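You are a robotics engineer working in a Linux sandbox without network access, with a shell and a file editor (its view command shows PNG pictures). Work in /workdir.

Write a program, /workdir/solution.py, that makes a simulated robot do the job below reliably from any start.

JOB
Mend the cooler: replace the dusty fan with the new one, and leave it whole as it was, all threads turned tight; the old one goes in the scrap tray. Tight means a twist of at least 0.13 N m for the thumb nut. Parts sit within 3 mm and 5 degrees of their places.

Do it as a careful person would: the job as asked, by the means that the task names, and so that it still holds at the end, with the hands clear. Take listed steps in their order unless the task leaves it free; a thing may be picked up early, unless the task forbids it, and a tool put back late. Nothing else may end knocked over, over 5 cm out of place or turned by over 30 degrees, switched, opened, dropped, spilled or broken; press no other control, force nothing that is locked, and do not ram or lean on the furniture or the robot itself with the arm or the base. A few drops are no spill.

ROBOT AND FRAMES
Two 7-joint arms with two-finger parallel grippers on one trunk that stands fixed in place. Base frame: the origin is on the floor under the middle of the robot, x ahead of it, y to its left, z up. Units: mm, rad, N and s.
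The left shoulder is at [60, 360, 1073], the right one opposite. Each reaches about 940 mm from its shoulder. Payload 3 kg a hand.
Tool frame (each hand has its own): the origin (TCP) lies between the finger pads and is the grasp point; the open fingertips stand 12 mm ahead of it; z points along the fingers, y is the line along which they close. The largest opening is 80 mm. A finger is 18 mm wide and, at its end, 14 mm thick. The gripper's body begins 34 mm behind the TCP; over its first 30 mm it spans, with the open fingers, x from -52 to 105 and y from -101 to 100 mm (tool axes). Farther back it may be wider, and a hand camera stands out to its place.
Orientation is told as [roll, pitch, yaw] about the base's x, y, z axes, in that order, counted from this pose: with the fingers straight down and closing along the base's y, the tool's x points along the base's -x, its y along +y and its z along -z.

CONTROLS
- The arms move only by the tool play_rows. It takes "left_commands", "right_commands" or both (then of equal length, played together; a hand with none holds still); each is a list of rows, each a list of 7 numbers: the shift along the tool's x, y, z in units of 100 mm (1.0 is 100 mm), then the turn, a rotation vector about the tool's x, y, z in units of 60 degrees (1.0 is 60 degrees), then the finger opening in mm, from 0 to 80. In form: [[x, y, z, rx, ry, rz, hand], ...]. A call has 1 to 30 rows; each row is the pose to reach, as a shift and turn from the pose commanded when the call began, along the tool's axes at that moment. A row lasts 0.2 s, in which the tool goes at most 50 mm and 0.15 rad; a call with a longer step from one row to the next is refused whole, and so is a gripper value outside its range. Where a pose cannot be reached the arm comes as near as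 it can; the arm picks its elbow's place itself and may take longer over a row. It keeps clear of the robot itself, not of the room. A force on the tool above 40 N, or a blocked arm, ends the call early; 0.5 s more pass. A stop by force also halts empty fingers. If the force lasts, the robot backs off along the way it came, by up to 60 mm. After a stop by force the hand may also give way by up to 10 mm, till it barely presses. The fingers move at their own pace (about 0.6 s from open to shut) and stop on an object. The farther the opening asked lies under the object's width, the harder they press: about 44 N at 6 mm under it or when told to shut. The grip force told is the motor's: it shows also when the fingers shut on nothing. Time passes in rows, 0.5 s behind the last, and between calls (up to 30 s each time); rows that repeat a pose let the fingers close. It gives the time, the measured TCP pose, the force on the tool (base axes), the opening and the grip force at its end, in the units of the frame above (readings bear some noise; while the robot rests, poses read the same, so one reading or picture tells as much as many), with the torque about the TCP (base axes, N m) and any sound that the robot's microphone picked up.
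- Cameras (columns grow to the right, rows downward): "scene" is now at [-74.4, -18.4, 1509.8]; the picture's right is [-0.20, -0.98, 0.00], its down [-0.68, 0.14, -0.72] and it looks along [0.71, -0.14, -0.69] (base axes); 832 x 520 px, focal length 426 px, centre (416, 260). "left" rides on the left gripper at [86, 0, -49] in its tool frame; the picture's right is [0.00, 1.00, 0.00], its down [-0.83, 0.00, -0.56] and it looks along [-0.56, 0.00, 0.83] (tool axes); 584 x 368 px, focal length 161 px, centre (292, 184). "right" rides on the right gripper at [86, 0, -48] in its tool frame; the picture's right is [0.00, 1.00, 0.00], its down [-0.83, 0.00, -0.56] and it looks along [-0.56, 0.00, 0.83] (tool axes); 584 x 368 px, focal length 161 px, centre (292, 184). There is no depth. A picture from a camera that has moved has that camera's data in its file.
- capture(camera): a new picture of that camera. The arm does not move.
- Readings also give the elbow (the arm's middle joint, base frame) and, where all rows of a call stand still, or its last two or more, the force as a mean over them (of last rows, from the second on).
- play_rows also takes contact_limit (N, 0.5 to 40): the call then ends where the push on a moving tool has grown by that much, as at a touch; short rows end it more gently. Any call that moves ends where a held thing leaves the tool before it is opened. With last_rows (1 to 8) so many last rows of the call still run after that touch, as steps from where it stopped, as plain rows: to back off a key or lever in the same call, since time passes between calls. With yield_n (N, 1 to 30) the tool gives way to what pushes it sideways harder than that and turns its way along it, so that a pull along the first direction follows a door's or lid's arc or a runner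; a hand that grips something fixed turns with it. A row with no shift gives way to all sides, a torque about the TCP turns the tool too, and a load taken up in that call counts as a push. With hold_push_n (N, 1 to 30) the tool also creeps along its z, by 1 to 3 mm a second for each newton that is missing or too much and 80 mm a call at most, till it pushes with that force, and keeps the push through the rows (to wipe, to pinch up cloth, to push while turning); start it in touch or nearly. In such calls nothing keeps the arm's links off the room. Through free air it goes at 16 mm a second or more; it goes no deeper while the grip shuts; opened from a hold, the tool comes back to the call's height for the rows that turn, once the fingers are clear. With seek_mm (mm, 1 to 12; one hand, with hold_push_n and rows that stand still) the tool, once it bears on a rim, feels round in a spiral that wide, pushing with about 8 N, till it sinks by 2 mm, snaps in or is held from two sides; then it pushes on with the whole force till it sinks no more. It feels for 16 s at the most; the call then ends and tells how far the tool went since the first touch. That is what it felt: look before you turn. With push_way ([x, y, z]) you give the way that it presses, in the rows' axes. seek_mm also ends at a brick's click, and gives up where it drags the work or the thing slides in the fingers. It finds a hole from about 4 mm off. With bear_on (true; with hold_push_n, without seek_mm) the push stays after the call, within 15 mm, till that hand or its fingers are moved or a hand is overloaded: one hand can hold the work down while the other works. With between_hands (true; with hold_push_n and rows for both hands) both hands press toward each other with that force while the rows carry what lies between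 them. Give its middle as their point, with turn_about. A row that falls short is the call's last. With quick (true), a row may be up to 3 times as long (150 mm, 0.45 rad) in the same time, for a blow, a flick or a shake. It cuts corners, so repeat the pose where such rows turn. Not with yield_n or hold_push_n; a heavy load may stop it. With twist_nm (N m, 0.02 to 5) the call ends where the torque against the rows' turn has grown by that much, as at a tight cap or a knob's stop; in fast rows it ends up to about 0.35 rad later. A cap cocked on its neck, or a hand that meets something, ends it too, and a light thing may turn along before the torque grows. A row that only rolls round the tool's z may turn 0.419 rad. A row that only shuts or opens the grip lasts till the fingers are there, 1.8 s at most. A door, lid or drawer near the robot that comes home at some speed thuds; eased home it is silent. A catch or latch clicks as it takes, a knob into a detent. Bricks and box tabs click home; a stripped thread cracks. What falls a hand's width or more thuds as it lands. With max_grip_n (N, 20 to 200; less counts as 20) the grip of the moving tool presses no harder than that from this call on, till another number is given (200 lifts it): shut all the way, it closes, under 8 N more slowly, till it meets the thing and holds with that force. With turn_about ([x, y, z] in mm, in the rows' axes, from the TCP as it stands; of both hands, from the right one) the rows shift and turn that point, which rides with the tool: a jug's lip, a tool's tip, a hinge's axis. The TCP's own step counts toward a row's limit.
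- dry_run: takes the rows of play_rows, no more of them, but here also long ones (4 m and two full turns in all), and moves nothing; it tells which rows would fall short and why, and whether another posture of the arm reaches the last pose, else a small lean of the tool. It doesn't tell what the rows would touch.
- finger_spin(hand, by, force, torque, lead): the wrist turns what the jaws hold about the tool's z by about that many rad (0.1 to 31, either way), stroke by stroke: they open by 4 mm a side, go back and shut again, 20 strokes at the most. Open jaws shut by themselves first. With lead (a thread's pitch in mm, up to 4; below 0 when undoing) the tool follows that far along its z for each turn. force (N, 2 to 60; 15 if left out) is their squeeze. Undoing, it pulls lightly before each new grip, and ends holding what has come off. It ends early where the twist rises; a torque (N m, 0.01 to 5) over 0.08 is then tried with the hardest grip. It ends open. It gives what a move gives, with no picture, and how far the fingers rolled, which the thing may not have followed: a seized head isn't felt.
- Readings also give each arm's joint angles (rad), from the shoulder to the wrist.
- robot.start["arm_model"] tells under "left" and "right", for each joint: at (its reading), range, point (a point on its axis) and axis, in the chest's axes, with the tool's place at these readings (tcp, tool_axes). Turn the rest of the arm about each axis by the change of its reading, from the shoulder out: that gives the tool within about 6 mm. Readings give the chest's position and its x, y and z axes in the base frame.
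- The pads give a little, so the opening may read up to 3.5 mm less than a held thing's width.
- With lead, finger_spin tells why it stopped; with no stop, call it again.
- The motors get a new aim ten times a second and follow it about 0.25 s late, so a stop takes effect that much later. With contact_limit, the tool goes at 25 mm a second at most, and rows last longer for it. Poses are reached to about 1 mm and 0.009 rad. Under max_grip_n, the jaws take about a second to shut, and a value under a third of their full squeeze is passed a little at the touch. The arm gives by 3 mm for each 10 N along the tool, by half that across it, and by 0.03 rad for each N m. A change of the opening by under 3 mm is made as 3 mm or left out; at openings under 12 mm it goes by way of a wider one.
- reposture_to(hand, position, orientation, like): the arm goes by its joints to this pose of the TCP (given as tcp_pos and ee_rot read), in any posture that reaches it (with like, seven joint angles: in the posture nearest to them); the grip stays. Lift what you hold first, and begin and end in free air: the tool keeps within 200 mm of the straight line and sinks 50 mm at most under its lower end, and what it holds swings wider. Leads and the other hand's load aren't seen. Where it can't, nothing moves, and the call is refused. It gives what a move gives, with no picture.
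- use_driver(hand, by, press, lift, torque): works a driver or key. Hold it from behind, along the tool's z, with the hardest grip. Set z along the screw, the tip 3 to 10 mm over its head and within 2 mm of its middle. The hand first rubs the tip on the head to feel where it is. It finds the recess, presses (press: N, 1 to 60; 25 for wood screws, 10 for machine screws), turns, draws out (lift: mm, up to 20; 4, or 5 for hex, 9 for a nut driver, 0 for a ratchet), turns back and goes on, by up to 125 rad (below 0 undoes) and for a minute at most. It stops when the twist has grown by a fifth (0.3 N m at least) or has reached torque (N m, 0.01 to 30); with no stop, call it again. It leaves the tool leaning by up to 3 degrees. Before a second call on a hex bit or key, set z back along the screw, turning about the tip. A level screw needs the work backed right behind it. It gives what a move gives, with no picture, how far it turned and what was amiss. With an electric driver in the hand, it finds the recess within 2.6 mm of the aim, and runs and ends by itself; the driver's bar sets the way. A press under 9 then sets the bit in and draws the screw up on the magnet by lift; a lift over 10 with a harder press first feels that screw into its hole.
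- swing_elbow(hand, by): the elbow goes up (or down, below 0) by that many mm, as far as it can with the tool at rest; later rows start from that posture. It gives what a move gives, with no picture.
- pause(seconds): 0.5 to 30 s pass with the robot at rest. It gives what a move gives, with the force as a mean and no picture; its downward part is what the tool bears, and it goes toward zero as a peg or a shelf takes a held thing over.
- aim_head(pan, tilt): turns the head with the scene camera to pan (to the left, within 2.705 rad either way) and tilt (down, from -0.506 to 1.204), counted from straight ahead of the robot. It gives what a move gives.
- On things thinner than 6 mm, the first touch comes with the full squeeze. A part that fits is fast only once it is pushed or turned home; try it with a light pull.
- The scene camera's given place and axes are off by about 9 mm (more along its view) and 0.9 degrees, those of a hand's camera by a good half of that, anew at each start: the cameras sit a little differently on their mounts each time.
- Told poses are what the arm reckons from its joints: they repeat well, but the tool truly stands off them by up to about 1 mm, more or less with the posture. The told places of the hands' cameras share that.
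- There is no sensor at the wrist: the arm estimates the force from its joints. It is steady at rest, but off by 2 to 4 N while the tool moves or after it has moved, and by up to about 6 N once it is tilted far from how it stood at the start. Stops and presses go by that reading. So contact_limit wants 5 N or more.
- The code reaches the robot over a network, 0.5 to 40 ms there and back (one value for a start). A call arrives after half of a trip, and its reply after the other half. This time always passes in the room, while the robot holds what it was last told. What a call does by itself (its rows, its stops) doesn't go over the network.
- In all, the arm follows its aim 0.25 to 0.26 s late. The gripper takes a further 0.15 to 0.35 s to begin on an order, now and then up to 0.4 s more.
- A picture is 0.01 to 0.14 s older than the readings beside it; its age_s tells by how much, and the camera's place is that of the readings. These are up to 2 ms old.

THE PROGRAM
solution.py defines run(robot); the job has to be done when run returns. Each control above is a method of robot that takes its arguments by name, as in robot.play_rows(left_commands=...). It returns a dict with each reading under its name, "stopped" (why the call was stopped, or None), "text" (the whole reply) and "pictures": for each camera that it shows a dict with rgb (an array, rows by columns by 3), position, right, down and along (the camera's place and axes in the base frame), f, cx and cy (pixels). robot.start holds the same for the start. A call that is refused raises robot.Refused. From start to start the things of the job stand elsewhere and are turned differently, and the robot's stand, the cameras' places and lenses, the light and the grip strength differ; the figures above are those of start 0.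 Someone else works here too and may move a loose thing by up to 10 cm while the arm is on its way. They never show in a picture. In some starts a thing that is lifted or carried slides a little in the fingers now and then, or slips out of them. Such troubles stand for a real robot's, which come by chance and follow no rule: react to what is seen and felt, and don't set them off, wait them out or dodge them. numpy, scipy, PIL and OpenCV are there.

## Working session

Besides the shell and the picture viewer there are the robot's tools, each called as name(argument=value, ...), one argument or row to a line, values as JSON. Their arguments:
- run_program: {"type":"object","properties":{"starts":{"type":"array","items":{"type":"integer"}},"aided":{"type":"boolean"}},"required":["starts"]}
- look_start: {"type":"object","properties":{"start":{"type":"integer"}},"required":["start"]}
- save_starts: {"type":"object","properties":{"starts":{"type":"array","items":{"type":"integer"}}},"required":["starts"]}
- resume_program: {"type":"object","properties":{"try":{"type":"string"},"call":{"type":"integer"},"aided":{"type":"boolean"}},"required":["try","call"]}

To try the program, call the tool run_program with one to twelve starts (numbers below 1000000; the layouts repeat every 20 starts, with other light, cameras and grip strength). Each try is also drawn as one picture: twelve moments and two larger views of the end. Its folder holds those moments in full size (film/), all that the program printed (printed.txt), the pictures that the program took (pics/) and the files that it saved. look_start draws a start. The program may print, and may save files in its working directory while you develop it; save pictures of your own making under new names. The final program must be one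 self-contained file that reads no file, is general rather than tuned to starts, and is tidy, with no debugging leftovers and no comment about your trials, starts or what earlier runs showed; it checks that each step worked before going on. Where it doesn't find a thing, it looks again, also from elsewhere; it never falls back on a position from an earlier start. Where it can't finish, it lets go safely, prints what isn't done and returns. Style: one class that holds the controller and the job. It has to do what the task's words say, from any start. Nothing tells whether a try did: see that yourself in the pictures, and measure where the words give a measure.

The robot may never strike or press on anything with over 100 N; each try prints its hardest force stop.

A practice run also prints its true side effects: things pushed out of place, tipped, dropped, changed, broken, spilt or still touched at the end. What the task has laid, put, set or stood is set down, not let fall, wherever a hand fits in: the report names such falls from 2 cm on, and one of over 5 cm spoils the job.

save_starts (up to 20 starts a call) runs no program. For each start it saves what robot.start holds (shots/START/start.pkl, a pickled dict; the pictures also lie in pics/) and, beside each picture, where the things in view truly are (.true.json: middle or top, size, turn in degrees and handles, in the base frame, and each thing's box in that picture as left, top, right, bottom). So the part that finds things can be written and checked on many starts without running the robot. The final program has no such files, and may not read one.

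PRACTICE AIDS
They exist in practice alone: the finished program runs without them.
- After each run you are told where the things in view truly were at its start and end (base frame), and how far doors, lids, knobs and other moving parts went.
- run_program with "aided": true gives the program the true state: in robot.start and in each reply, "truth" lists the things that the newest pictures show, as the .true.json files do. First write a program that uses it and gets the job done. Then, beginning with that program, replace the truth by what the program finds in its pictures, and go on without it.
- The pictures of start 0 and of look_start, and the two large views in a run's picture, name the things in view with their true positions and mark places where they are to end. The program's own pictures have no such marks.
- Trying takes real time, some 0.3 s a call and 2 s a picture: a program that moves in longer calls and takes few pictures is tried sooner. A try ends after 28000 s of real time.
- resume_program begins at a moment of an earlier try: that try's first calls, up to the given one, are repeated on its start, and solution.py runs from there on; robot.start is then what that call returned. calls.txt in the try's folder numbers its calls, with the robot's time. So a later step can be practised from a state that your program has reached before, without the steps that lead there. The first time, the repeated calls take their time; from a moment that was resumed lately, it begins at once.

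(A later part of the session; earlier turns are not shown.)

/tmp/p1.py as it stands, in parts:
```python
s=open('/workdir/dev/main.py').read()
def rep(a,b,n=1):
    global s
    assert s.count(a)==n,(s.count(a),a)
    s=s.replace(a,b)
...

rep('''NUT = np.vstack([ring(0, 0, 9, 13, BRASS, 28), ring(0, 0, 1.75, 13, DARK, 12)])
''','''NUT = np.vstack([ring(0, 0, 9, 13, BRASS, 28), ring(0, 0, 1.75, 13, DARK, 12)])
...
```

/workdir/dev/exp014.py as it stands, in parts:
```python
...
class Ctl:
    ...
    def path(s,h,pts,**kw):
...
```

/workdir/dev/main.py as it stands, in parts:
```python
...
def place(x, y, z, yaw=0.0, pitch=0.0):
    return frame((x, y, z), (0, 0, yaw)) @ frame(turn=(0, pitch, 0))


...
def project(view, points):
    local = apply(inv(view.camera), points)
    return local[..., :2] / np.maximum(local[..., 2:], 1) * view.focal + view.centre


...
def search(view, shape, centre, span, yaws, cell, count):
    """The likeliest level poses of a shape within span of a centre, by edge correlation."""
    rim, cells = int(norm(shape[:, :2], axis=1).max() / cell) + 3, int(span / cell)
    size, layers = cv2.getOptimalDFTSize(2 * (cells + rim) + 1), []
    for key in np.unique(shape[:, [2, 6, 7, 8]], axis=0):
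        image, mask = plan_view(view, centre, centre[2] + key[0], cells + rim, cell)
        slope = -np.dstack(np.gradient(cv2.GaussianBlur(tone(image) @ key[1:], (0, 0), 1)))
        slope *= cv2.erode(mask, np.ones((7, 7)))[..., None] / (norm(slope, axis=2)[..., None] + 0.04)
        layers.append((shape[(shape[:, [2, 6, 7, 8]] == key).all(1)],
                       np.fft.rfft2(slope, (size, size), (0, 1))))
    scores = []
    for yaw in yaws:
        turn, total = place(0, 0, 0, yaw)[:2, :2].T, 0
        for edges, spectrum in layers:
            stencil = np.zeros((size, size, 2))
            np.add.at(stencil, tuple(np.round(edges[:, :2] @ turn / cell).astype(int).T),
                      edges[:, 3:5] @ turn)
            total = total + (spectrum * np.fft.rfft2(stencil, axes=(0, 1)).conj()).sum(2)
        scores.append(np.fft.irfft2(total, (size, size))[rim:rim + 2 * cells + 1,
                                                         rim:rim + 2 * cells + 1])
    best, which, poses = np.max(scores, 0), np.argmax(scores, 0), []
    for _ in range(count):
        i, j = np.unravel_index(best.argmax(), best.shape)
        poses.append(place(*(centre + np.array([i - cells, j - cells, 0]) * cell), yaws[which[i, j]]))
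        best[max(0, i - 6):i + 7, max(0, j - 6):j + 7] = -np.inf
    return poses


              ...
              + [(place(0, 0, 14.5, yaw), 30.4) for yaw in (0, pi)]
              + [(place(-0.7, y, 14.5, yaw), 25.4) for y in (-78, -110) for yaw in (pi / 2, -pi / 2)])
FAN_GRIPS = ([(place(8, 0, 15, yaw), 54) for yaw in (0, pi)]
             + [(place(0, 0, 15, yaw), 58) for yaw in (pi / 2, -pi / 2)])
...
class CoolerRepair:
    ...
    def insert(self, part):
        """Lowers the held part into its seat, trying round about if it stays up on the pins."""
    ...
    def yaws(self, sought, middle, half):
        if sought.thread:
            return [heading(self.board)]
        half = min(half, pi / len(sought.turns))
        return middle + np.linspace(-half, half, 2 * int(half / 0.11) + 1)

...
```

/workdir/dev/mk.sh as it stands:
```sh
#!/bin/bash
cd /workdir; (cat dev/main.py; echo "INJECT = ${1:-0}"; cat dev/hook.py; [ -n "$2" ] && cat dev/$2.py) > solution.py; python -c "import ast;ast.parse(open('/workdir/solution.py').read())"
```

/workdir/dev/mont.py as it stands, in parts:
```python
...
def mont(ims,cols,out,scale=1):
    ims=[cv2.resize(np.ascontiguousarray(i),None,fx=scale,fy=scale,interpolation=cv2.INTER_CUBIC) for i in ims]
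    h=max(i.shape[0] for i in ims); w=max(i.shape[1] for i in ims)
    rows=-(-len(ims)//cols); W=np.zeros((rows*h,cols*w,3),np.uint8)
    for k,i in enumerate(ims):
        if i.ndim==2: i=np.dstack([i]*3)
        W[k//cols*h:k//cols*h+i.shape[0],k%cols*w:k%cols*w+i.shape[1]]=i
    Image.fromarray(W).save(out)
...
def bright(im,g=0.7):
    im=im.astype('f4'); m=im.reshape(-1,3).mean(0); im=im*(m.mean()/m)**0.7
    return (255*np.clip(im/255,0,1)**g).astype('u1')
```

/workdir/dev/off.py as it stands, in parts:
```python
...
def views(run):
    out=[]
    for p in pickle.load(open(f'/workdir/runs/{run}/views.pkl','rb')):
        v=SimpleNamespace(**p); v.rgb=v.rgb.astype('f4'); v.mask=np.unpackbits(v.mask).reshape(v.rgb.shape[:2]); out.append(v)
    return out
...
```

```bash
cd /workdir; awk '/DROP dusty/{f++} f==1' runs/031_start1/log.txt | grep -E "< reach_for|< locate|short" | cut -c1-160 | head -12; awk '/DROP dusty/{f++} f==2' runs/031_start7/log.txt | grep -E "< reach_for|< locate|short" | cut -c1-160 | head -12;  awk '/DROP dusty/{f++} f==1' runs/031_start7/log.txt | grep -E "< reach_for|< locate|short" | cut -c1-160 | head -12; grep -B8 -A3 "call 505" runs/031_start10/log.txt | grep -v "fit " | cut -c1-220;  python - <<'EOF'
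import sys; sys.path.insert(0,'dev')
from off import *
V=views('031_start7'); W=views('031_start1'); X=views('031_start14')
mont([bright(v.rgb.astype('u1')) for v in (V[-1],V[82],W[52],X[94])],2,'v/a.png')
EOF
```

```text
 < locate  ('(-96.6 -68.1 10.9 | -0.9 -14.8 4.8)', [([-98.3, -67.8, 15.4], 5.0, 15)])
   < reach_for False ('right', '(-101.9 -67.6 48.0 | -0.2 1.0 94.4)')
 < locate  ('(-96.4 -68.1 11.2 | -1.0 -14.8 4.7)', [([-98.3, -67.8, 15.4], 5.0, 15)])
   < reach_for False ('right', '(-101.2 -68.4 48.7 | 0.2 0.6 94.4)')
 < locate  ('(-96.4 -67.8 10.8 | -0.6 -14.6 4.8)', [([-98.3, -67.8, 15.4], 5.0, 15)])
   < reach_for False ('right', '(-100.9 -68.1 47.6 | 0.0 0.5 94.8)')
 < locate  ('(-96.4 -68.5 11.6 | -1.5 -15.3 4.5)', [([-98.3, -67.8, 15.4], 5.0, 15)])
   < reach_for False ('right', '(-102.0 -67.7 49.2 | -0.4 1.3 94.2)')
 < locate  ('(-96.5 -68.2 11.2 | -1.1 -15.0 4.9)', [([-98.3, -67.8, 15.4], 5.0, 15)])
   < reach_for True ('right', '(-92.7 -67.5 27.9 | -0.2 -15.1 4.9)')
 < locate  ('(-112.1 -86.7 6.9 | 0.1 -15.7 0.2)', [([-113.2, -86.3, 12.8], 0.0, 15)])
   < reach_for False ('right', '(-109.5 -87.1 46.9 | -0.3 -15.7 0.4)')
 < locate  ('(-112.2 -86.7 6.9 | -0.3 -15.4 0.1)', [([-113.2, -86.3, 12.8], 0.0, 15)])
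   < reach_for False ('right', '(-109.3 -86.5 49.2 | 0.1 -15.5 0.2)')
 < locate  ('(-112.2 -86.7 6.9 | -0.3 -15.5 0.1)', [([-113.2, -86.3, 12.8], 0.0, 15)])
   < reach_for False ('right', '(-109.8 -86.2 46.1 | 0.2 -15.6 -0.0)')
 < locate  ('(-112.3 -86.8 7.4 | 0.2 -14.8 -0.2)', [([-113.2, -86.3, 12.8], 0.0, 15)])
   < reach_for False ('right', '(-116.7 -87.6 44.4 | 0.3 -0.1 89.9)')
 < locate  ('(-112.3 -86.7 7.3 | 0.3 -14.7 -0.2)', [([-113.2, -86.3, 12.8], 0.0, 15)])
   < reach_for False ('right', '(-116.2 -87.0 44.2 | 0.0 -0.3 89.8)')
 < locate  ('(-112.3 -86.6 7.1 | 0.1 -15.6 0.2)', [([-113.2, -86.3, 12.8], 0.0, 15)])
   < reach_for False ('right', '(-109.6 -86.5 48.3 | 0.1 -15.4 0.1)')
 < locate  ('(-35.3 -94.0 13.9 | 0.0 -0.4 -0.3)', [([-35.2, -93.3, 19.8], 0.0, 0)])
   < reach_for False ('right', '(-27.6 -94.0 48.6 | 0.0 -0.2 -0.0)')
 < locate  ('(-35.5 -94.1 14.0 | 0.0 -0.3 -0.3)', [([-35.2, -93.3, 19.8], 0.0, 0)])
   < reach_for False ('right', '(-28.1 -93.8 48.4 | 0.1 -0.4 -0.6)')
 < locate  ('(-35.6 -94.0 14.2 | -0.0 -0.2 -0.3)', [([-35.2, -93.3, 19.8], 0.0, 0)])
   < reach_for True ('right', '(-27.2 -94.2 29.1 | 0.2 -0.1 -0.5)')
   < locate  ('(-62.1 -85.1 19.5 | 13.0 -0.5 -5.4)', [([-62.2, -86.6, 25.0], -5.0, 13)])
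   > pick dusty fan t=750
     > reach_for dusty fan -0.00 t=750
     < reach_for True ('right', '(-54.2 -89.3 34.1 | 0.2 -0.6 -5.4)')
     !! call 505 stopped in row 1 (right hand): the force on the tool passed its limit at 40 N (the readings are from after the stop); the commanded pose is now the measured one
     shut 54 53.5
   < pick True 
   > lay_aside dusty fan t=759
```

View /workdir/v/a.png

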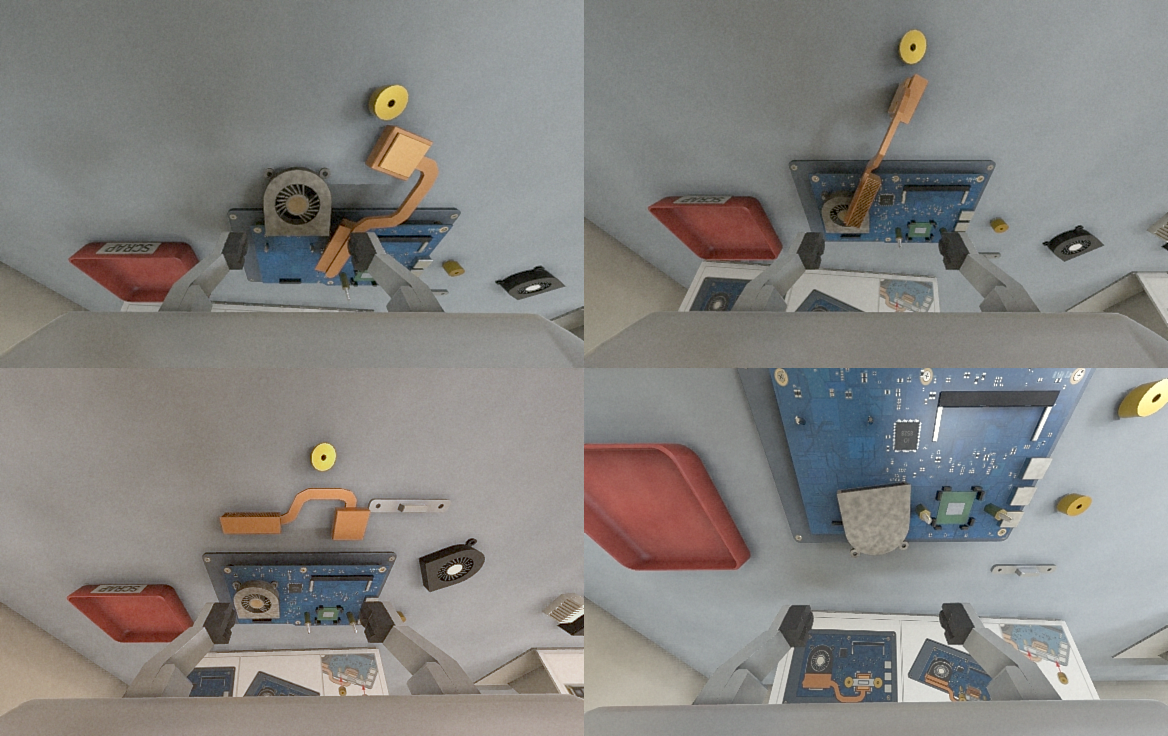

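```bash
cd /workdir; cat > /tmp/p32.py <<'EOF'
exec(open('/tmp/p1.py').read().split("rep('''NUT =")[0])
rep('''              + [(place(-0.7, y, 14.5, yaw), 25.4) for y in (-78, -110) for yaw in (pi / 2, -pi / 2)])
''','''              + [(place(-1.4, y, 14.5, yaw), 24) for y in (-78, -110) for yaw in (pi / 2, -pi / 2)])
''')
rep('''        slope *= cv2.erode(mask, np.ones((7, 7)))[..., None] / (norm(slope, axis=2)[..., None] + 0.04)
''','''        slope *= (cv2.erode(mask, np.ones((7, 7))) / (norm(slope, axis=2) + 0.04))[..., None]
''')
rep('''        poses.append(place(*(centre + np.array([i - cells, j - cells, 0]) * cell), yaws[which[i, j]]))
''','''        shift = np.array([i - cells, j - cells, 0]) * cell
        poses.append(place(*centre + shift, yaws[which[i, j]]))
''')
open('/workdir/dev/main.py','w').write(s)
EOF
python /tmp/p32.py; awk 'length>100{print FILENAME": "FNR": "length": "$0}' dev/main.py; dev/mk.sh 0
```

```text
dev/main.py: 328: 101:          grips=[(place(0, 0, 17), 18)] + [(place(x, 0, z, yaw), width) for yaw in (pi / 2, -pi / 2)])
dev/main.py: 512: 103:             turn = min(part.turns, key=lambda t: -np.cos(heading(part.pose) + t - heading(self.board)))
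dev/main.py: 795: 102:                 misfit(SimpleNamespace(**{**vars(view), "camera": view.camera @ error}), edges, board)
```

run_program(
  starts=[119,102,103,104,105,106,108,109,112,113,115,116],
  aided=true,
)

```text
start 119: the program ran to its end; ended at 1021 s after 528 calls; force stops 0; side effects: none; picture: runs/032_start119/film.png
truly, at the start (base frame, mm): new fan middle [698.0, 60.0, 746.0], turned 24.0 degrees; copper heat pipe middle [548.0, -181.0, 762.0], turned -90.0 degrees; clamp bar middle [540.0, -128.0, 777.0], turned -90.0 degrees; thumb nut middle [540.0, -98.0, 781.0], turned -90.0 degrees; thumb nut middle [540.0, -158.0, 781.0], turned -90.0 degrees; dusty fan middle [504.0, -222.0, 760.0], turned -90.0 degrees; scrap tray top [547.0, -395.0, 744.0], turned -90.0 degrees; scrap tray middle [547.0, -395.0, 751.0], turned -90.0 degrees; plug block middle [537.0, 215.0, 750.0], turned -82.0 degrees; rubber foot middle [467.0, 215.0, 746.0], turned -81.0 degrees; rubber foot middle [407.0, 215.0, 746.0], turned -95.0 degrees; battery cover middle [487.0, 295.0, 750.0], turned 2.0 degrees; leaflet middle [759.0, -262.0, 873.0], turned -83.0 degrees
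truly, at the end (base frame, mm): new fan middle [504.0, -222.0, 760.0], turned -89.0 degrees; copper heat pipe middle [549.0, -181.0, 762.0], turned -90.0 degrees; clamp bar middle [541.0, -128.0, 777.0], turned -90.0 degrees; thumb nut middle [540.0, -98.0, 781.0], turned 46.0 degrees; thumb nut middle [540.0, -158.0, 781.0], turned 48.0 degrees; dusty fan middle [548.0, -396.0, 750.0], turned -90.0 degrees; scrap tray top [547.0, -395.0, 744.0], turned -90.0 degrees; scrap tray middle [547.0, -395.0, 751.0], turned -90.0 degrees; battery cell middle [395.0, 400.0, 753.0], turned -180.0 degrees; leaflet middle [759.0, -262.0, 873.0], turned -83.0 degrees; protection board middle [442.0, 500.0, 753.0], turned -90.0 degrees; cell holder middle [403.0, 500.0, 745.0], turned -90.0 degrees; battery cover middle [487.0, 295.0, 750.0], turned 2.0 degrees; rubber foot middle [407.0, 215.0, 746.0], turned -95.0 degrees; rubber foot middle [467.0, 215.0, 746.0], turned -81.0 degrees; plug block middle [537.0, 215.0, 750.0], turned -82.0 degrees
Done: the cooler has its new fan and the dusty one lies in the scrap tray.

start 102: the program ran to its end; ended at 915 s after 481 calls; force stops 0; side effects: none; picture: runs/032_start102/film.png
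truly, at the start (base frame, mm): new fan middle [432.0, -89.0, 746.0], turned 96.0 degrees; copper heat pipe middle [598.0, -131.0, 762.0], turned -90.0 degrees; clamp bar middle [590.0, -78.0, 777.0], turned -90.0 degrees; thumb nut middle [590.0, -48.0, 781.0], turned -90.0 degrees; thumb nut middle [590.0, -108.0, 781.0], turned -90.0 degrees; dusty fan middle [554.0, -172.0, 760.0], turned -90.0 degrees; scrap tray top [597.0, -345.0, 744.0], turned -90.0 degrees; rubber foot middle [457.0, 265.0, 746.0], turned -95.0 degrees; rubber foot middle [517.0, 265.0, 746.0], turned -81.0 degrees; plug block middle [587.0, 265.0, 750.0], turned -82.0 degrees; scrap tray middle [597.0, -345.0, 751.0], turned -90.0 degrees; battery cover middle [537.0, 345.0, 750.0], turned 2.0 degrees; leaflet middle [794.0, -213.0, 873.0], turned -83.0 degrees
truly, at the end (base frame, mm): new fan middle [554.0, -172.0, 760.0], turned -90.0 degrees; copper heat pipe middle [599.0, -130.0, 762.0], turned -90.0 degrees; clamp bar middle [591.0, -77.0, 777.0], turned -90.0 degrees; thumb nut middle [590.0, -48.0, 781.0], turned 49.0 degrees; thumb nut middle [590.0, -108.0, 781.0], turned 32.0 degrees; dusty fan middle [597.0, -346.0, 750.0], turned -90.0 degrees; scrap tray top [597.0, -345.0, 744.0], turned -90.0 degrees; scrap tray middle [597.0, -345.0, 751.0], turned -90.0 degrees; battery cell middle [445.0, 450.0, 753.0], turned -180.0 degrees; battery cover middle [537.0, 345.0, 750.0], turned 2.0 degrees; rubber foot middle [457.0, 265.0, 746.0], turned -95.0 degrees; protection board middle [492.0, 550.0, 753.0], turned -90.0 degrees; cell holder middle [453.0, 550.0, 745.0], turned -90.0 degrees; leaflet middle [794.0, -213.0, 873.0], turned -83.0 degrees; rubber foot middle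 [517.0, 265.0, 746.0], turned -81.0 degrees; plug block middle [587.0, 265.0, 750.0], turned -82.0 degrees
Done: the cooler has its new fan and the dusty one lies in the scrap tray.

start 103: the program ran to its end; ended at 1098 s after 511 calls; force stops 0; side effects: none; picture: runs/032_start103/film.png
truly, at the start (base frame, mm): new fan middle [538.0, 3.0, 746.0], turned -32.0 degrees; copper heat pipe middle [698.0, -131.0, 762.0], turned -90.0 degrees; clamp bar middle [690.0, -78.0, 777.0], turned -90.0 degrees; thumb nut middle [690.0, -48.0, 781.0], turned -90.0 degrees; thumb nut middle [690.0, -108.0, 781.0], turned -90.0 degrees; dusty fan middle [654.0, -172.0, 760.0], turned -90.0 degrees; scrap tray top [697.0, -345.0, 744.0], turned -90.0 degrees; scrap tray middle [697.0, -345.0, 751.0], turned -90.0 degrees; plug block middle [687.0, 265.0, 750.0], turned -82.0 degrees; rubber foot middle [617.0, 265.0, 746.0], turned -81.0 degrees; rubber foot middle [557.0, 265.0, 746.0], turned -95.0 degrees; battery cover middle [637.0, 345.0, 750.0], turned 2.0 degrees; battery cell middle [545.0, 450.0, 753.0], turned -180.0 degrees
truly, at the end (base frame, mm): new fan middle [654.0, -171.0, 760.0], turned -90.0 degrees; copper heat pipe middle [698.0, -130.0, 762.0], turned -90.0 degrees; clamp bar middle [690.0, -77.0, 777.0], turned -90.0 degrees; thumb nut middle [690.0, -48.0, 781.0], turned 42.0 degrees; thumb nut middle [690.0, -108.0, 781.0], turned 52.0 degrees; dusty fan middle [697.0, -345.0, 750.0], turned -91.0 degrees; scrap tray top [697.0, -345.0, 744.0], turned -90.0 degrees; battery cell middle [545.0, 450.0, 753.0], turned -180.0 degrees; scrap tray middle [697.0, -345.0, 751.0], turned -90.0 degrees; rubber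 foot middle [557.0, 265.0, 746.0], turned -95.0 degrees; cell holder middle [553.0, 550.0, 745.0], turned -90.0 degrees; battery cover middle [637.0, 345.0, 750.0], turned 2.0 degrees; protection board middle [592.0, 550.0, 753.0], turned -90.0 degrees; rubber foot middle [617.0, 265.0, 746.0], turned -81.0 degrees
Done: the cooler has its new fan and the dusty one lies in the scrap tray.

start 104: the program ran to its end; ended at 945 s after 503 calls; force stops 0; side effects: none; picture: runs/032_start104/film.png
truly, at the start (base frame, mm): new fan middle [542.0, 84.0, 746.0], turned 156.0 degrees; copper heat pipe middle [548.0, -131.0, 762.0], turned -90.0 degrees; clamp bar middle [540.0, -78.0, 777.0], turned -90.0 degrees; thumb nut middle [540.0, -48.0, 781.0], turned -90.0 degrees; thumb nut middle [540.0, -108.0, 781.0], turned -90.0 degrees; dusty fan middle [504.0, -172.0, 760.0], turned -90.0 degrees; scrap tray top [547.0, -345.0, 744.0], turned -90.0 degrees; scrap tray middle [547.0, -345.0, 751.0], turned -90.0 degrees; rubber foot middle [467.0, 265.0, 746.0], turned -81.0 degrees; plug block middle [537.0, 265.0, 750.0], turned -82.0 degrees; rubber foot middle [407.0, 265.0, 746.0], turned -95.0 degrees; battery cover middle [487.0, 345.0, 750.0], turned 2.0 degrees; leaflet middle [820.0, -124.0, 873.0], turned -84.0 degrees
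truly, at the end (base frame, mm): new fan middle [505.0, -172.0, 760.0], turned -90.0 degrees; copper heat pipe middle [548.0, -130.0, 762.0], turned -90.0 degrees; clamp bar middle [541.0, -77.0, 777.0], turned -90.0 degrees; thumb nut middle [540.0, -48.0, 781.0], turned 65.0 degrees; thumb nut middle [540.0, -108.0, 781.0], turned 109.0 degrees; dusty fan middle [529.0, -369.0, 750.0], turned -99.0 degrees; scrap tray top [547.0, -345.0, 744.0], turned -90.0 degrees; scrap tray middle [547.0, -345.0, 751.0], turned -90.0 degrees; battery cell middle [395.0, 450.0, 753.0], turned -180.0 degrees; battery cover middle [487.0, 345.0, 750.0], turned 2.0 degrees; rubber foot middle [407.0, 265.0, 746.0], turned -95.0 degrees; protection board middle [442.0, 550.0, 753.0], turned -90.0 degrees; rubber foot middle [467.0, 265.0, 746.0], turned -81.0 degrees; cell holder middle [403.0, 550.0, 745.0], turned -90.0 degrees; plug block middle [537.0, 265.0, 750.0], turned -82.0 degrees; leaflet middle [820.0, -124.0, 873.0], turned -84.0 degrees
Done: the cooler has its new fan and the dusty one lies in the scrap tray.

start 105: the program ran to its end; ended at 888 s after 487 calls; force stops 0; side effects: none; picture: runs/032_start105/film.png
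truly, at the start (base frame, mm): new fan middle [553.0, 84.0, 746.0], turned -162.0 degrees; copper heat pipe middle [598.0, -181.0, 762.0], turned -90.0 degrees; clamp bar middle [590.0, -128.0, 777.0], turned -90.0 degrees; thumb nut middle [590.0, -98.0, 781.0], turned -90.0 degrees; thumb nut middle [590.0, -158.0, 781.0], turned -90.0 degrees; dusty fan middle [554.0, -222.0, 760.0], turned -90.0 degrees; scrap tray top [597.0, -395.0, 744.0], turned -90.0 degrees; scrap tray middle [597.0, -395.0, 751.0], turned -90.0 degrees; rubber foot middle [457.0, 215.0, 746.0], turned -95.0 degrees; rubber foot middle [517.0, 215.0, 746.0], turned -81.0 degrees; plug block middle [587.0, 215.0, 750.0], turned -82.0 degrees; battery cover middle [537.0, 295.0, 750.0], turned 2.0 degrees
truly, at the end (base frame, mm): new fan middle [554.0, -222.0, 760.0], turned -91.0 degrees; copper heat pipe middle [598.0, -181.0, 762.0], turned -90.0 degrees; clamp bar middle [590.0, -128.0, 777.0], turned -90.0 degrees; thumb nut middle [590.0, -98.0, 781.0], turned 72.0 degrees; thumb nut middle [590.0, -158.0, 781.0], turned 106.0 degrees; dusty fan middle [596.0, -395.0, 750.0], turned -89.0 degrees; scrap tray top [597.0, -395.0, 744.0], turned -90.0 degrees; battery cell middle [445.0, 400.0, 753.0], turned -180.0 degrees; scrap tray middle [597.0, -395.0, 751.0], turned -90.0 degrees; protection board middle [492.0, 500.0, 753.0], turned -90.0 degrees; cell holder middle [453.0, 500.0, 745.0], turned -90.0 degrees; battery cover middle [537.0, 295.0, 750.0], turned 2.0 degrees; rubber foot middle [457.0, 215.0, 746.0], turned -95.0 degrees; rubber foot middle [517.0, 215.0, 746.0], turned -81.0 degrees; plug block middle [587.0, 215.0, 750.0], turned -82.0 degrees
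Done: the cooler has its new fan and the dusty one lies in the scrap tray.

start 106: the program ran to its end; ended at 966 s after 497 calls; force stops 0; side effects: none; picture: runs/032_start106/film.png
truly, at the start (base frame, mm): new fan middle [495.0, 115.0, 746.0], turned -76.0 degrees; copper heat pipe middle [598.0, -131.0, 762.0], turned -90.0 degrees; clamp bar middle [590.0, -78.0, 777.0], turned -90.0 degrees; thumb nut middle [590.0, -48.0, 781.0], turned -90.0 degrees; thumb nut middle [590.0, -108.0, 781.0], turned -90.0 degrees; dusty fan middle [554.0, -172.0, 760.0], turned -90.0 degrees; scrap tray top [597.0, -345.0, 744.0], turned -90.0 degrees; scrap tray middle [597.0, -345.0, 751.0], turned -90.0 degrees; plug block middle [587.0, 265.0, 750.0], turned -82.0 degrees; rubber foot middle [517.0, 265.0, 746.0], turned -81.0 degrees; battery cover middle [537.0, 345.0, 750.0], turned 2.0 degrees; rubber foot middle [457.0, 265.0, 746.0], turned -95.0 degrees; leaflet middle [832.0, -110.0, 873.0], turned -84.0 degrees
truly, at the end (base frame, mm): new fan middle [554.0, -172.0, 760.0], turned -90.0 degrees; copper heat pipe middle [598.0, -131.0, 762.0], turned -90.0 degrees; clamp bar middle [590.0, -77.0, 777.0], turned -90.0 degrees; thumb nut middle [590.0, -48.0, 781.0], turned 53.0 degrees; thumb nut middle [590.0, -108.0, 781.0], turned 60.0 degrees; dusty fan middle [597.0, -346.0, 750.0], turned -90.0 degrees; scrap tray top [597.0, -345.0, 744.0], turned -90.0 degrees; scrap tray middle [597.0, -345.0, 751.0], turned -90.0 degrees; battery cell middle [445.0, 450.0, 753.0], turned -180.0 degrees; battery cover middle [537.0, 345.0, 750.0], turned 2.0 degrees; rubber foot middle [457.0, 265.0, 746.0], turned -95.0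 degrees; protection board middle [492.0, 550.0, 753.0], turned -90.0 degrees; cell holder middle [453.0, 550.0, 745.0], turned -90.0 degrees; rubber foot middle [517.0, 265.0, 746.0], turned -81.0 degrees; plug block middle [587.0, 265.0, 750.0], turned -82.0 degrees; leaflet middle [832.0, -110.0, 873.0], turned -84.0 degrees
Done: the cooler has its new fan and the dusty one lies in the scrap tray.

start 108: the program ran to its end; ended at 989 s after 526 calls; force stops 0; side effects: none; picture: runs/032_start108/film.png
truly, at the start (base frame, mm): new fan middle [702.0, 131.0, 746.0], turned 84.0 degrees; copper heat pipe middle [698.0, -131.0, 762.0], turned -90.0 degrees; clamp bar middle [690.0, -78.0, 777.0], turned -90.0 degrees; thumb nut middle [690.0, -48.0, 781.0], turned -90.0 degrees; thumb nut middle [690.0, -108.0, 781.0], turned -90.0 degrees; dusty fan middle [654.0, -172.0, 760.0], turned -90.0 degrees; scrap tray top [697.0, -345.0, 744.0], turned -90.0 degrees; plug block middle [687.0, 265.0, 750.0], turned -82.0 degrees; rubber foot middle [617.0, 265.0, 746.0], turned -81.0 degrees; battery cover middle [637.0, 345.0, 750.0], turned 2.0 degrees; rubber foot middle [557.0, 265.0, 746.0], turned -95.0 degrees; scrap tray middle [697.0, -345.0, 751.0], turned -90.0 degrees; battery cell middle [545.0, 450.0, 753.0], turned -180.0 degrees; protection board middle [592.0, 550.0, 753.0], turned -90.0 degrees; cell holder middle [553.0, 550.0, 745.0], turned -90.0 degrees
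truly, at the end (base frame, mm): new fan middle [654.0, -172.0, 760.0], turned -90.0 degrees; copper heat pipe middle [698.0, -131.0, 762.0], turned -90.0 degrees; clamp bar middle [690.0, -77.0, 777.0], turned -90.0 degrees; thumb nut middle [690.0, -48.0, 781.0], turned 52.0 degrees; thumb nut middle [690.0, -108.0, 781.0], turned 50.0 degrees; dusty fan middle [699.0, -346.0, 750.0], turned -90.0 degrees; scrap tray top [697.0, -345.0, 744.0], turned -90.0 degrees; battery cell middle [545.0, 450.0, 753.0], turned -180.0 degrees; scrap tray middle [697.0, -345.0, 751.0], turned -90.0 degrees; rubber foot middle [557.0, 265.0, 746.0], turned -95.0 degrees; cell holder middle [553.0, 550.0, 745.0], turned -90.0 degrees; battery cover middle [637.0, 345.0, 750.0], turned 2.0 degrees; protection board middle [592.0, 550.0, 753.0], turned -90.0 degrees; rubber foot middle [617.0, 265.0, 746.0], turned -81.0 degrees
Done: the cooler has its new fan and the dusty one lies in the scrap tray.

start 109: the program ran to its end; ended at 1050 s after 559 calls; force stops 0; side effects: none; picture: runs/032_start109/film.png
truly, at the start (base frame, mm): new fan middle [566.0, 160.0, 746.0], turned 110.0 degrees; copper heat pipe middle [598.0, -131.0, 762.0], turned -90.0 degrees; clamp bar middle [590.0, -78.0, 777.0], turned -90.0 degrees; thumb nut middle [590.0, -48.0, 781.0], turned -90.0 degrees; thumb nut middle [590.0, -108.0, 781.0], turned -90.0 degrees; dusty fan middle [554.0, -172.0, 760.0], turned -90.0 degrees; scrap tray top [597.0, -345.0, 744.0], turned -90.0 degrees; plug block middle [587.0, 265.0, 750.0], turned -82.0 degrees; rubber foot middle [517.0, 265.0, 746.0], turned -81.0 degrees; rubber foot middle [457.0, 265.0, 746.0], turned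 -95.0 degrees; battery cover middle [537.0, 345.0, 750.0], turned 2.0 degrees; scrap tray middle [597.0, -345.0, 751.0], turned -90.0 degrees; battery cell middle [445.0, 450.0, 753.0], turned 180.0 degrees; leaflet middle [792.0, -128.0, 873.0], turned -86.0 degrees
truly, at the end (base frame, mm): new fan middle [554.0, -172.0, 760.0], turned -90.0 degrees; copper heat pipe middle [598.0, -131.0, 762.0], turned -90.0 degrees; clamp bar middle [591.0, -79.0, 777.0], turned -90.0 degrees; thumb nut middle [590.0, -48.0, 781.0], turned -21.0 degrees; thumb nut middle [590.0, -108.0, 781.0], turned -73.0 degrees; dusty fan middle [598.0, -345.0, 750.0], turned -90.0 degrees; scrap tray top [597.0, -345.0, 744.0], turned -90.0 degrees; scrap tray middle [597.0, -345.0, 751.0], turned -90.0 degrees; battery cell middle [445.0, 450.0, 753.0], turned 180.0 degrees; battery cover middle [537.0, 345.0, 750.0], turned 2.0 degrees; rubber foot middle [457.0, 265.0, 746.0], turned -95.0 degrees; protection board middle [492.0, 550.0, 753.0], turned -90.0 degrees; cell holder middle [453.0, 550.0, 745.0], turned -90.0 degrees; rubber foot middle [517.0, 265.0, 746.0], turned -81.0 degrees; leaflet middle [792.0, -128.0, 873.0], turned -86.0 degrees; plug block middle [587.0, 265.0, 750.0], turned -82.0 degrees
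Done: the cooler has its new fan and the dusty one lies in the scrap tray.

start 112: the program ran to its end; ended at 982 s after 546 calls; force stops 0; side effects: none; picture: runs/032_start112/film.png
truly, at the start (base frame, mm): new fan middle [650.0, 72.0, 746.0], turned 109.0 degrees; copper heat pipe middle [548.0, -131.0, 762.0], turned -90.0 degrees; clamp bar middle [540.0, -78.0, 777.0], turned -90.0 degrees; thumb nut middle [540.0, -48.0, 781.0], turned -90.0 degrees; thumb nut middle [540.0, -108.0, 781.0], turned -90.0 degrees; dusty fan middle [504.0, -172.0, 760.0], turned -90.0 degrees; scrap tray top [547.0, -345.0, 744.0], turned -90.0 degrees; plug block middle [537.0, 265.0, 750.0], turned -82.0 degrees; rubber foot middle [467.0, 265.0, 746.0], turned -81.0 degrees; scrap tray middle [547.0, -345.0, 751.0], turned -90.0 degrees; rubber foot middle [407.0, 265.0, 746.0], turned -95.0 degrees; battery cover middle [487.0, 345.0, 750.0], turned 2.0 degrees; leaflet middle [827.0, -243.0, 873.0], turned -97.0 degrees
truly, at the end (base frame, mm): new fan middle [504.0, -172.0, 760.0], turned -90.0 degrees; copper heat pipe middle [548.0, -131.0, 762.0], turned -90.0 degrees; clamp bar middle [540.0, -78.0, 777.0], turned -90.0 degrees; thumb nut middle [540.0, -48.0, 781.0], turned 44.0 degrees; thumb nut middle [540.0, -108.0, 781.0], turned -52.0 degrees; dusty fan middle [548.0, -344.0, 750.0], turned -88.0 degrees; scrap tray top [547.0, -345.0, 744.0], turned -90.0 degrees; scrap tray middle [547.0, -345.0, 751.0], turned -90.0 degrees; battery cell middle [395.0, 450.0, 753.0], turned -180.0 degrees; battery cover middle [487.0, 345.0, 750.0], turned 2.0 degrees; rubber foot middle [407.0, 265.0, 746.0], turned -95.0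 degrees; protection board middle [442.0, 550.0, 753.0], turned -90.0 degrees; rubber foot middle [467.0, 265.0, 746.0], turned -81.0 degrees; cell holder middle [403.0, 550.0, 745.0], turned -90.0 degrees; plug block middle [537.0, 265.0, 750.0], turned -82.0 degrees; leaflet middle [827.0, -243.0, 873.0], turned -97.0 degrees
Done: the cooler has its new fan and the dusty one lies in the scrap tray.

start 113: the program ran to its end; ended at 935 s after 511 calls; force stops 0; side effects: none; picture: runs/032_start113/film.png
truly, at the start (base frame, mm): new fan middle [580.0, -202.0, 746.0], turned -143.0 degrees; copper heat pipe middle [498.0, -131.0, 762.0], turned -90.0 degrees; clamp bar middle [490.0, -78.0, 777.0], turned -90.0 degrees; thumb nut middle [490.0, -48.0, 781.0], turned -90.0 degrees; thumb nut middle [490.0, -108.0, 781.0], turned -90.0 degrees; dusty fan middle [454.0, -172.0, 760.0], turned -90.0 degrees; scrap tray top [497.0, -345.0, 744.0], turned -90.0 degrees; scrap tray middle [497.0, -345.0, 751.0], turned -90.0 degrees; leaflet middle [755.0, -259.0, 873.0], turned -87.0 degrees; plug block middle [487.0, 265.0, 750.0], turned -82.0 degrees
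truly, at the end (base frame, mm): new fan middle [454.0, -172.0, 760.0], turned -90.0 degrees; copper heat pipe middle [498.0, -131.0, 762.0], turned -90.0 degrees; clamp bar middle [491.0, -77.0, 777.0], turned -90.0 degrees; thumb nut middle [490.0, -48.0, 781.0], turned 48.0 degrees; thumb nut middle [490.0, -108.0, 781.0], turned 53.0 degrees; dusty fan middle [497.0, -346.0, 750.0], turned -90.0 degrees; scrap tray top [497.0, -345.0, 744.0], turned -90.0 degrees; scrap tray middle [497.0, -345.0, 751.0], turned -90.0 degrees; battery cover middle [437.0, 345.0, 750.0], turned 2.0 degrees; battery cell middle [345.0, 450.0, 753.0], turned -180.0 degrees; leaflet middle [755.0, -259.0, 873.0], turned -87.0 degrees; protection board middle [392.0, 550.0, 753.0], turned -90.0 degrees; rubber foot middle [417.0, 265.0, 746.0], turned -81.0 degrees; rubber foot middle [357.0, 265.0, 746.0], turned -95.0 degrees; plug block middle [487.0, 265.0, 750.0], turned -82.0 degrees; cell holder middle [353.0, 550.0, 745.0], turned -90.0 degrees
Done: the cooler has its new fan and the dusty one lies in the scrap tray.

start 115: the program ran to its end; ended at 963 s after 512 calls; force stops 0; side effects: none; picture: runs/032_start115/film.png
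truly, at the start (base frame, mm): new fan middle [623.0, -145.0, 746.0], turned 102.0 degrees; copper heat pipe middle [548.0, -181.0, 762.0], turned -90.0 degrees; clamp bar middle [540.0, -128.0, 777.0], turned -90.0 degrees; thumb nut middle [540.0, -98.0, 781.0], turned -90.0 degrees; thumb nut middle [540.0, -158.0, 781.0], turned -90.0 degrees; dusty fan middle [504.0, -222.0, 760.0], turned -90.0 degrees; scrap tray top [547.0, -395.0, 744.0], turned -90.0 degrees; scrap tray middle [547.0, -395.0, 751.0], turned -90.0 degrees; rubber foot middle [407.0, 215.0, 746.0], turned -95.0 degrees; rubber foot middle [467.0, 215.0, 746.0], turned -81.0 degrees; leaflet middle [834.0, -293.0, 873.0], turned -97.0 degrees; plug block middle [537.0, 215.0, 750.0], turned -82.0 degrees; battery cover middle [487.0, 295.0, 750.0], turned 2.0 degrees
truly, at the end (base frame, mm): new fan middle [504.0, -222.0, 760.0], turned -90.0 degrees; copper heat pipe middle [548.0, -181.0, 762.0], turned -90.0 degrees; clamp bar middle [540.0, -127.0, 777.0], turned -90.0 degrees; thumb nut middle [540.0, -98.0, 781.0], turned -59.0 degrees; thumb nut middle [540.0, -158.0, 781.0], turned 1.0 degrees; dusty fan middle [548.0, -396.0, 750.0], turned -90.0 degrees; scrap tray top [547.0, -395.0, 744.0], turned -90.0 degrees; scrap tray middle [547.0, -395.0, 751.0], turned -90.0 degrees; battery cell middle [395.0, 400.0, 753.0], turned -180.0 degrees; protection board middle [442.0, 500.0, 753.0], turned -90.0 degrees; cell holder middle [403.0, 500.0, 745.0], turned -90.0 degrees; battery cover middle [487.0, 295.0, 750.0], turned 2.0 degrees; rubber foot middle [407.0, 215.0, 746.0], turned -95.0 degrees; rubber foot middle [467.0, 215.0, 746.0], turned -81.0 degrees; leaflet middle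 [834.0, -293.0, 873.0], turned -97.0 degrees; plug block middle [537.0, 215.0, 750.0], turned -82.0 degrees
Done: the cooler has its new fan and the dusty one lies in the scrap tray.

start 116: the program ran to its end; ended at 913 s after 485 calls; force stops 0; side effects: none; picture: runs/032_start116/film.png
truly, at the start (base frame, mm): new fan middle [601.0, 78.0, 746.0], turned -48.0 degrees; copper heat pipe middle [648.0, -181.0, 762.0], turned -90.0 degrees; clamp bar middle [640.0, -128.0, 777.0], turned -90.0 degrees; thumb nut middle [640.0, -98.0, 781.0], turned -90.0 degrees; thumb nut middle [640.0, -158.0, 781.0], turned -90.0 degrees; dusty fan middle [604.0, -222.0, 760.0], turned -90.0 degrees; scrap tray top [647.0, -395.0, 744.0], turned -90.0 degrees; scrap tray middle [647.0, -395.0, 751.0], turned -90.0 degrees; plug block middle [637.0, 215.0, 750.0], turned -82.0 degrees; rubber foot middle [567.0, 215.0, 746.0], turned -81.0 degrees; rubber foot middle [507.0, 215.0, 746.0], turned -95.0 degrees; battery cover middle [587.0, 295.0, 750.0], turned 2.0 degrees; leaflet middle [875.0, -227.0, 873.0], turned -89.0 degrees
truly, at the end (base frame, mm): new fan middle [604.0, -222.0, 760.0], turned -90.0 degrees; copper heat pipe middle [648.0, -180.0, 762.0], turned -90.0 degrees; clamp bar middle [639.0, -128.0, 777.0], turned -90.0 degrees; thumb nut middle [640.0, -98.0, 781.0], turned 59.0 degrees; thumb nut middle [640.0, -158.0, 781.0], turned 57.0 degrees; dusty fan middle [647.0, -395.0, 750.0], turned -89.0 degrees; scrap tray top [647.0, -395.0, 744.0], turned -90.0 degrees; battery cell middle [495.0, 400.0, 753.0], turned -180.0 degrees; scrap tray middle [647.0, -395.0, 751.0], turned -90.0 degrees; cell holder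 middle [503.0, 500.0, 745.0], turned -90.0 degrees; protection board middle [542.0, 500.0, 753.0], turned -90.0 degrees; battery cover middle [587.0, 295.0, 750.0], turned 2.0 degrees; rubber foot middle [507.0, 215.0, 746.0], turned -95.0 degrees; rubber foot middle [567.0, 215.0, 746.0], turned -81.0 degrees; leaflet middle [875.0, -227.0, 873.0], turned -89.0 degrees; plug block middle [637.0, 215.0, 750.0], turned -82.0 degrees
Done: the cooler has its new fan and the dusty one lies in the scrap tray.
```

```bash
cd /workdir; cp dev/main.py dev/main_032.py; cp dev/main.py solution.py; cat > dev/ev.py <<'EOF'
import sys,re,glob
for run in sorted(glob.glob('/workdir/runs/%s_*'%sys.argv[1])):
    out=[]; step=''
    for l in open(run+'/log.txt'):
        top=l.startswith(' >'); l=l.strip()
        if re.match(r'> (take_off|scrap|put_on|inspect)',l): step=' '.join(l.split()[1:-1]); new=True
        e=None
        if l.startswith('!! route') or l.startswith('!! short'): continue
        if 'left the tool' in l: e='SLIP'
        elif l.startswith('!!'): e=l[3:90]
        elif l.startswith('< hunt') and step: e='H'
        elif l.startswith('< examine') and ('lying' in l or 'upended' in l or 'leaning' in l): e=l.split(')')[-1].strip()
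        elif l.startswith('<') and ' False' in l: e=l.split()[1]+'F'
        elif 'Error' in l: e=l
        if e:
            if new: out.append('['+step+']'); new=False
            out.append(e)
    print(run.split('_start')[1],' '.join(out))
EOF
python dev/ev.py 032
```

```text
102 
103 
104 [scrap dusty fan] H
105 
106 
108 
109 [take_off clamp bar] check_holdF pickF [scrap dusty fan] SLIP set_downF H
112 [take_off clamp bar] check_holdF pickF [put_on new fan] SLIP insertF
113 [put_on new fan] H
115 [put_on new fan] H
116 
119 
```

```bash
cd /workdir; awk '/> scrap/{f++} /> put_on/{f=9} f==1' runs/032_start104/log.txt | grep -v "fit " | cut -c1-170 | head -40; for r in 109 112; do awk '/> take_off clamp/{f=1} /> take_off heat/{f=0} f' runs/032_start$r/log.txt | grep -E -B4 "< check_hold|< locate" | grep -E "fit|shut|check_hold|< locate" | cut -c1-150 | head -16; done
```

```text
 > scrap dusty fan t=382
   > locate scrap tray t=387
   < locate  ('(6.7 -268.0 0.6 | 0.2 0.1 0.2)', [([6.9, -267.2, 11.7], 0.0, 0)])
   > locate dusty fan t=394
   < locate  ('(-36.2 -94.2 14.1 | -0.1 -0.2 -0.0)', [([-36.1, -94.2, 20.7], 0.0, 0)])
   > pick dusty fan t=399
     > reach_for dusty fan -0.00 t=399
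     < reach_for True ('right', '(-28.2 -94.0 29.2 | -0.1 -0.4 -0.0)')
     shut 54 52.8
     > check_hold dusty fan t=406
     < check_hold True (52.8, 50.1, '(-36.2 -94.1 14.1 | -0.1 -0.4 -0.0)')
   < pick True 
   > set_down dusty fan (6.7 -268.0 4.6 | 0.2 0.1 0.2) t=408
     > check_slide dusty fan t=411
     < check_slide  held z 15.0
     > feel_down (14.7 -268.0 19.6 | 0.2 0.1 0.2) 8 t=411
     < feel_down -0.17 ('(16.0 -268.5 19.4 | 0.0 -0.2 0.5)', [-0.1, -0.7, 2.3], 52.8)
   < set_down True 
   > locate scrap tray t=417
   < locate  ('(7.0 -267.9 0.1 | 0.3 0.4 0.3)', [([6.9, -267.2, 11.7], 0.0, 0)])
   > locate dusty fan t=421
     > hunt dusty fan view [0] t=425
     < hunt  ('(-9.8 -293.5 0.3 | -0.3 -0.4 -7.9)', [([-11.1, -291.2, 10.7], -9.0, 0)])
   < locate  ('(-11.6 -291.7 3.8 | -0.1 -0.4 -8.3)', [([-11.1, -291.2, 10.7], -9.0, 0)])
     fit [26, 27] (0.2 -0.6 30.0 | 0.0 0.0 -0.0) q 0.80 
     fit [26, 27] (0.2 -0.6 30.0 | 0.0 0.0 -0.0) q 0.80 
   < locate  ('(0.2 -0.6 30.0 | 0.0 0.0 -0.0)', [([-0.9, 1.1, 36.3], 0.0, 0)])
     shut 6 4.8
     > check_hold clamp bar t=329
       fit [28] (0.5 -3.5 30.0 | -0.2 -0.1 0.2) q 0.89 
     < check_hold False (4.8, 54.1, '(0.6 -0.7 30.0 | -0.2 -0.1 -0.2)')
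     fit [29, 30] (0.7 -0.5 30.0 | 0.0 0.0 -0.1) q 0.79 
     fit [29, 30] (0.7 -0.5 30.0 | 0.0 0.0 -0.1) q 0.79 
   < locate  ('(0.7 -0.5 30.0 | 0.0 0.0 -0.1)', [([0.1, 1.1, 36.3], 0.0, 0)])
     shut 6 4.8
     > check_hold clamp bar t=344
       fit [31] (0.6 -0.3 30.0 | -0.2 -0.1 0.3) q 0.71 
     < check_hold True (4.8, 54.5, '(0.3 -0.5 30.0 | -0.2 -0.1 0.2)')
     fit [33, 34] (-70.2 140.4 -0.2 | 0.2 -0.0 0.2) q 0.75 
     fit [33, 34] (-70.2 140.4 -0.2 | 0.2 -0.0 0.2) q 0.75 
     fit [26, 27] (0.1 -0.6 30.0 | -0.0 -0.0 0.0) q 0.75 
     fit [26, 27] (0.1 -0.6 30.0 | -0.1 -0.0 0.0) q 0.77 
   < locate  ('(0.1 -0.6 30.0 | -0.1 -0.0 0.0)', [([-0.1, -0.7, 36.0], 0.0, 0)])
     shut 6 5.0
     > check_hold clamp bar t=330
       fit [28] (0.6 -3.6 30.0 | 0.0 -0.1 -0.8) q 0.79 
     < check_hold False (5.0, 47.7, '(0.8 -0.6 30.0 | -0.0 -0.1 -0.2)')
     fit [29, 30] (0.6 -0.8 30.0 | 0.0 -0.0 -0.3) q 0.75 
     fit [29, 30] (0.6 -0.8 30.0 | 0.0 -0.0 -0.3) q 0.75 
   < locate  ('(0.6 -0.8 30.0 | 0.0 -0.0 -0.3)', [([0.9, -0.7, 36.0], 0.0, 0)])
     shut 6 5.0
     > check_hold clamp bar t=341
       fit [31] (0.6 -0.9 30.0 | -0.0 -0.1 -0.1) q 0.68 
     < check_hold True (5.0, 48.2, '(0.9 -0.8 30.0 | -0.0 -0.1 -0.2)')
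     fit [33, 34] (90.6 40.9 -0.1 | 0.2 0.0 -0.1) q 0.83 
     fit [33, 34] (90.6 40.9 -0.1 | 0.2 0.0 -0.1) q 0.83 
```

```bash
cd /workdir; python dev/ld.py $(ls runs | grep ^029_) | grep -E "^bar|==" | cut -c1-190; python - <<'EOF'
import sys; sys.path.insert(0,'dev')
from off import *
ims=[]
for run,n in (('029_start1',30),('029_start10',30),('029_start11',37),('029_start14',30),('029_start7',47)):
    V=views(run)
    for k in range(3):
        v=V[n+k]; t=[t for t in v.truth if 'bar' in t['name']][0]; c=project(v,np.array(t['centre'])); z=3
        M=np.array([[z,0,140-z*c[0]],[0,z,140-z*c[1]]]); ims.append(cv2.warpAffine(bright(v.rgb.astype('u1')),M,(280,280),flags=cv2.INTER_CUBIC))
mont(ims[0::3]+ims[1::3]+ims[2::3],5,'v/a.png')
EOF
```

```text
== 029_start1
bar (-42.5 -10.3 53.0 ) -> (-53 -9 18 yaw -9 TILT 117) #30 #31 #32 L checkF pickF H H H H H H H H H H !! FAIL the clamp bar could not be measured; L P 
== 029_start10
bar (-49.6 -11.9 45.0 ) -> (-45 -20 20 yaw 82 TILT 120) #30 #31 #32 H L reachF pickF H H H H L reachF pickF H H H H H H H H H H !! FAIL the clamp bar could not be measured; L P 
== 029_start11
bar (-56.7 -13.6 37.0 ) -> (-47 -12 24 yaw 6 TILT 3) H L P 
bar (-88.6 -22.0 36.7 ) -> (-137 -21 6 yaw 5 TILT 108) #37 #38 #39 H H H H H H !! FAIL the clamp bar is not in sight; L P 
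== 029_start14
bar (-85.0 -20.3 37.0 ) -> (-57 -17 20 yaw -9 TILT 108) #30 #31 #32 H H H H H H H H !! FAIL the clamp bar is not in sight; L P 
== 029_start18
bar (-56.8 -13.4 37.0 ) -> (-33 -12 20 yaw -17 TILT 0) H L P 
bar (-60.9 -17.0 40.0 ) -> (-40 -13 23 yaw -22 TILT 3) H L P 
bar (-40.5 -11.9 53.4 ) -> (-36 -15 20 yaw -18 TILT 0) H L P 
bar (-76.9 -21.8 37.0 ) -> (-70 -21 24 yaw -14 TILT 0) H L P L L P 
== 029_start4
bar (-42.6 -10.5 53.0 ) -> (-27 -7 20 yaw 0 TILT 0) H L P 
bar (-84.1 -20.2 37.0 ) -> (-69 -16 24 yaw 0 TILT 0) H L P 
bar (-81.7 -19.4 37.1 ) -> (-69 -17 24 yaw 0 TILT 0) H L P 
bar (-81.9 -19.4 37.0 ) -> (-70 -16 24 yaw 2 TILT 0) H L P L L P 
== 029_start5
bar (-49.6 -12.2 45.0 ) -> (-40 -7 22 yaw 0 TILT 0) H L P 
bar (-66.0 -14.6 37.1 ) -> (-43 -8 24 yaw 32 TILT 5) H L P 
bar (-57.0 -12.5 53.5 ) -> (-40 -8 22 yaw 29 TILT 0) H L P 
bar (-38.8 -9.3 53.0 ) -> (-40 -9 22 yaw 29 TILT 0) L P L L P 
== 029_start7
bar (-70.4 -17.5 37.0 ) -> (-55 -11 23 yaw -1 TILT 3) H L P 
bar (-80.7 -18.7 36.7 ) -> (-62 -16 24 yaw -13 TILT 8) H L P 
bar (-76.1 -20.7 36.7 ) -> (-39 -18 19 yaw 2 TILT 108) #47 #48 #49 H H H H H H H H H H !! FAIL the clamp bar could not be measured; L P 
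```

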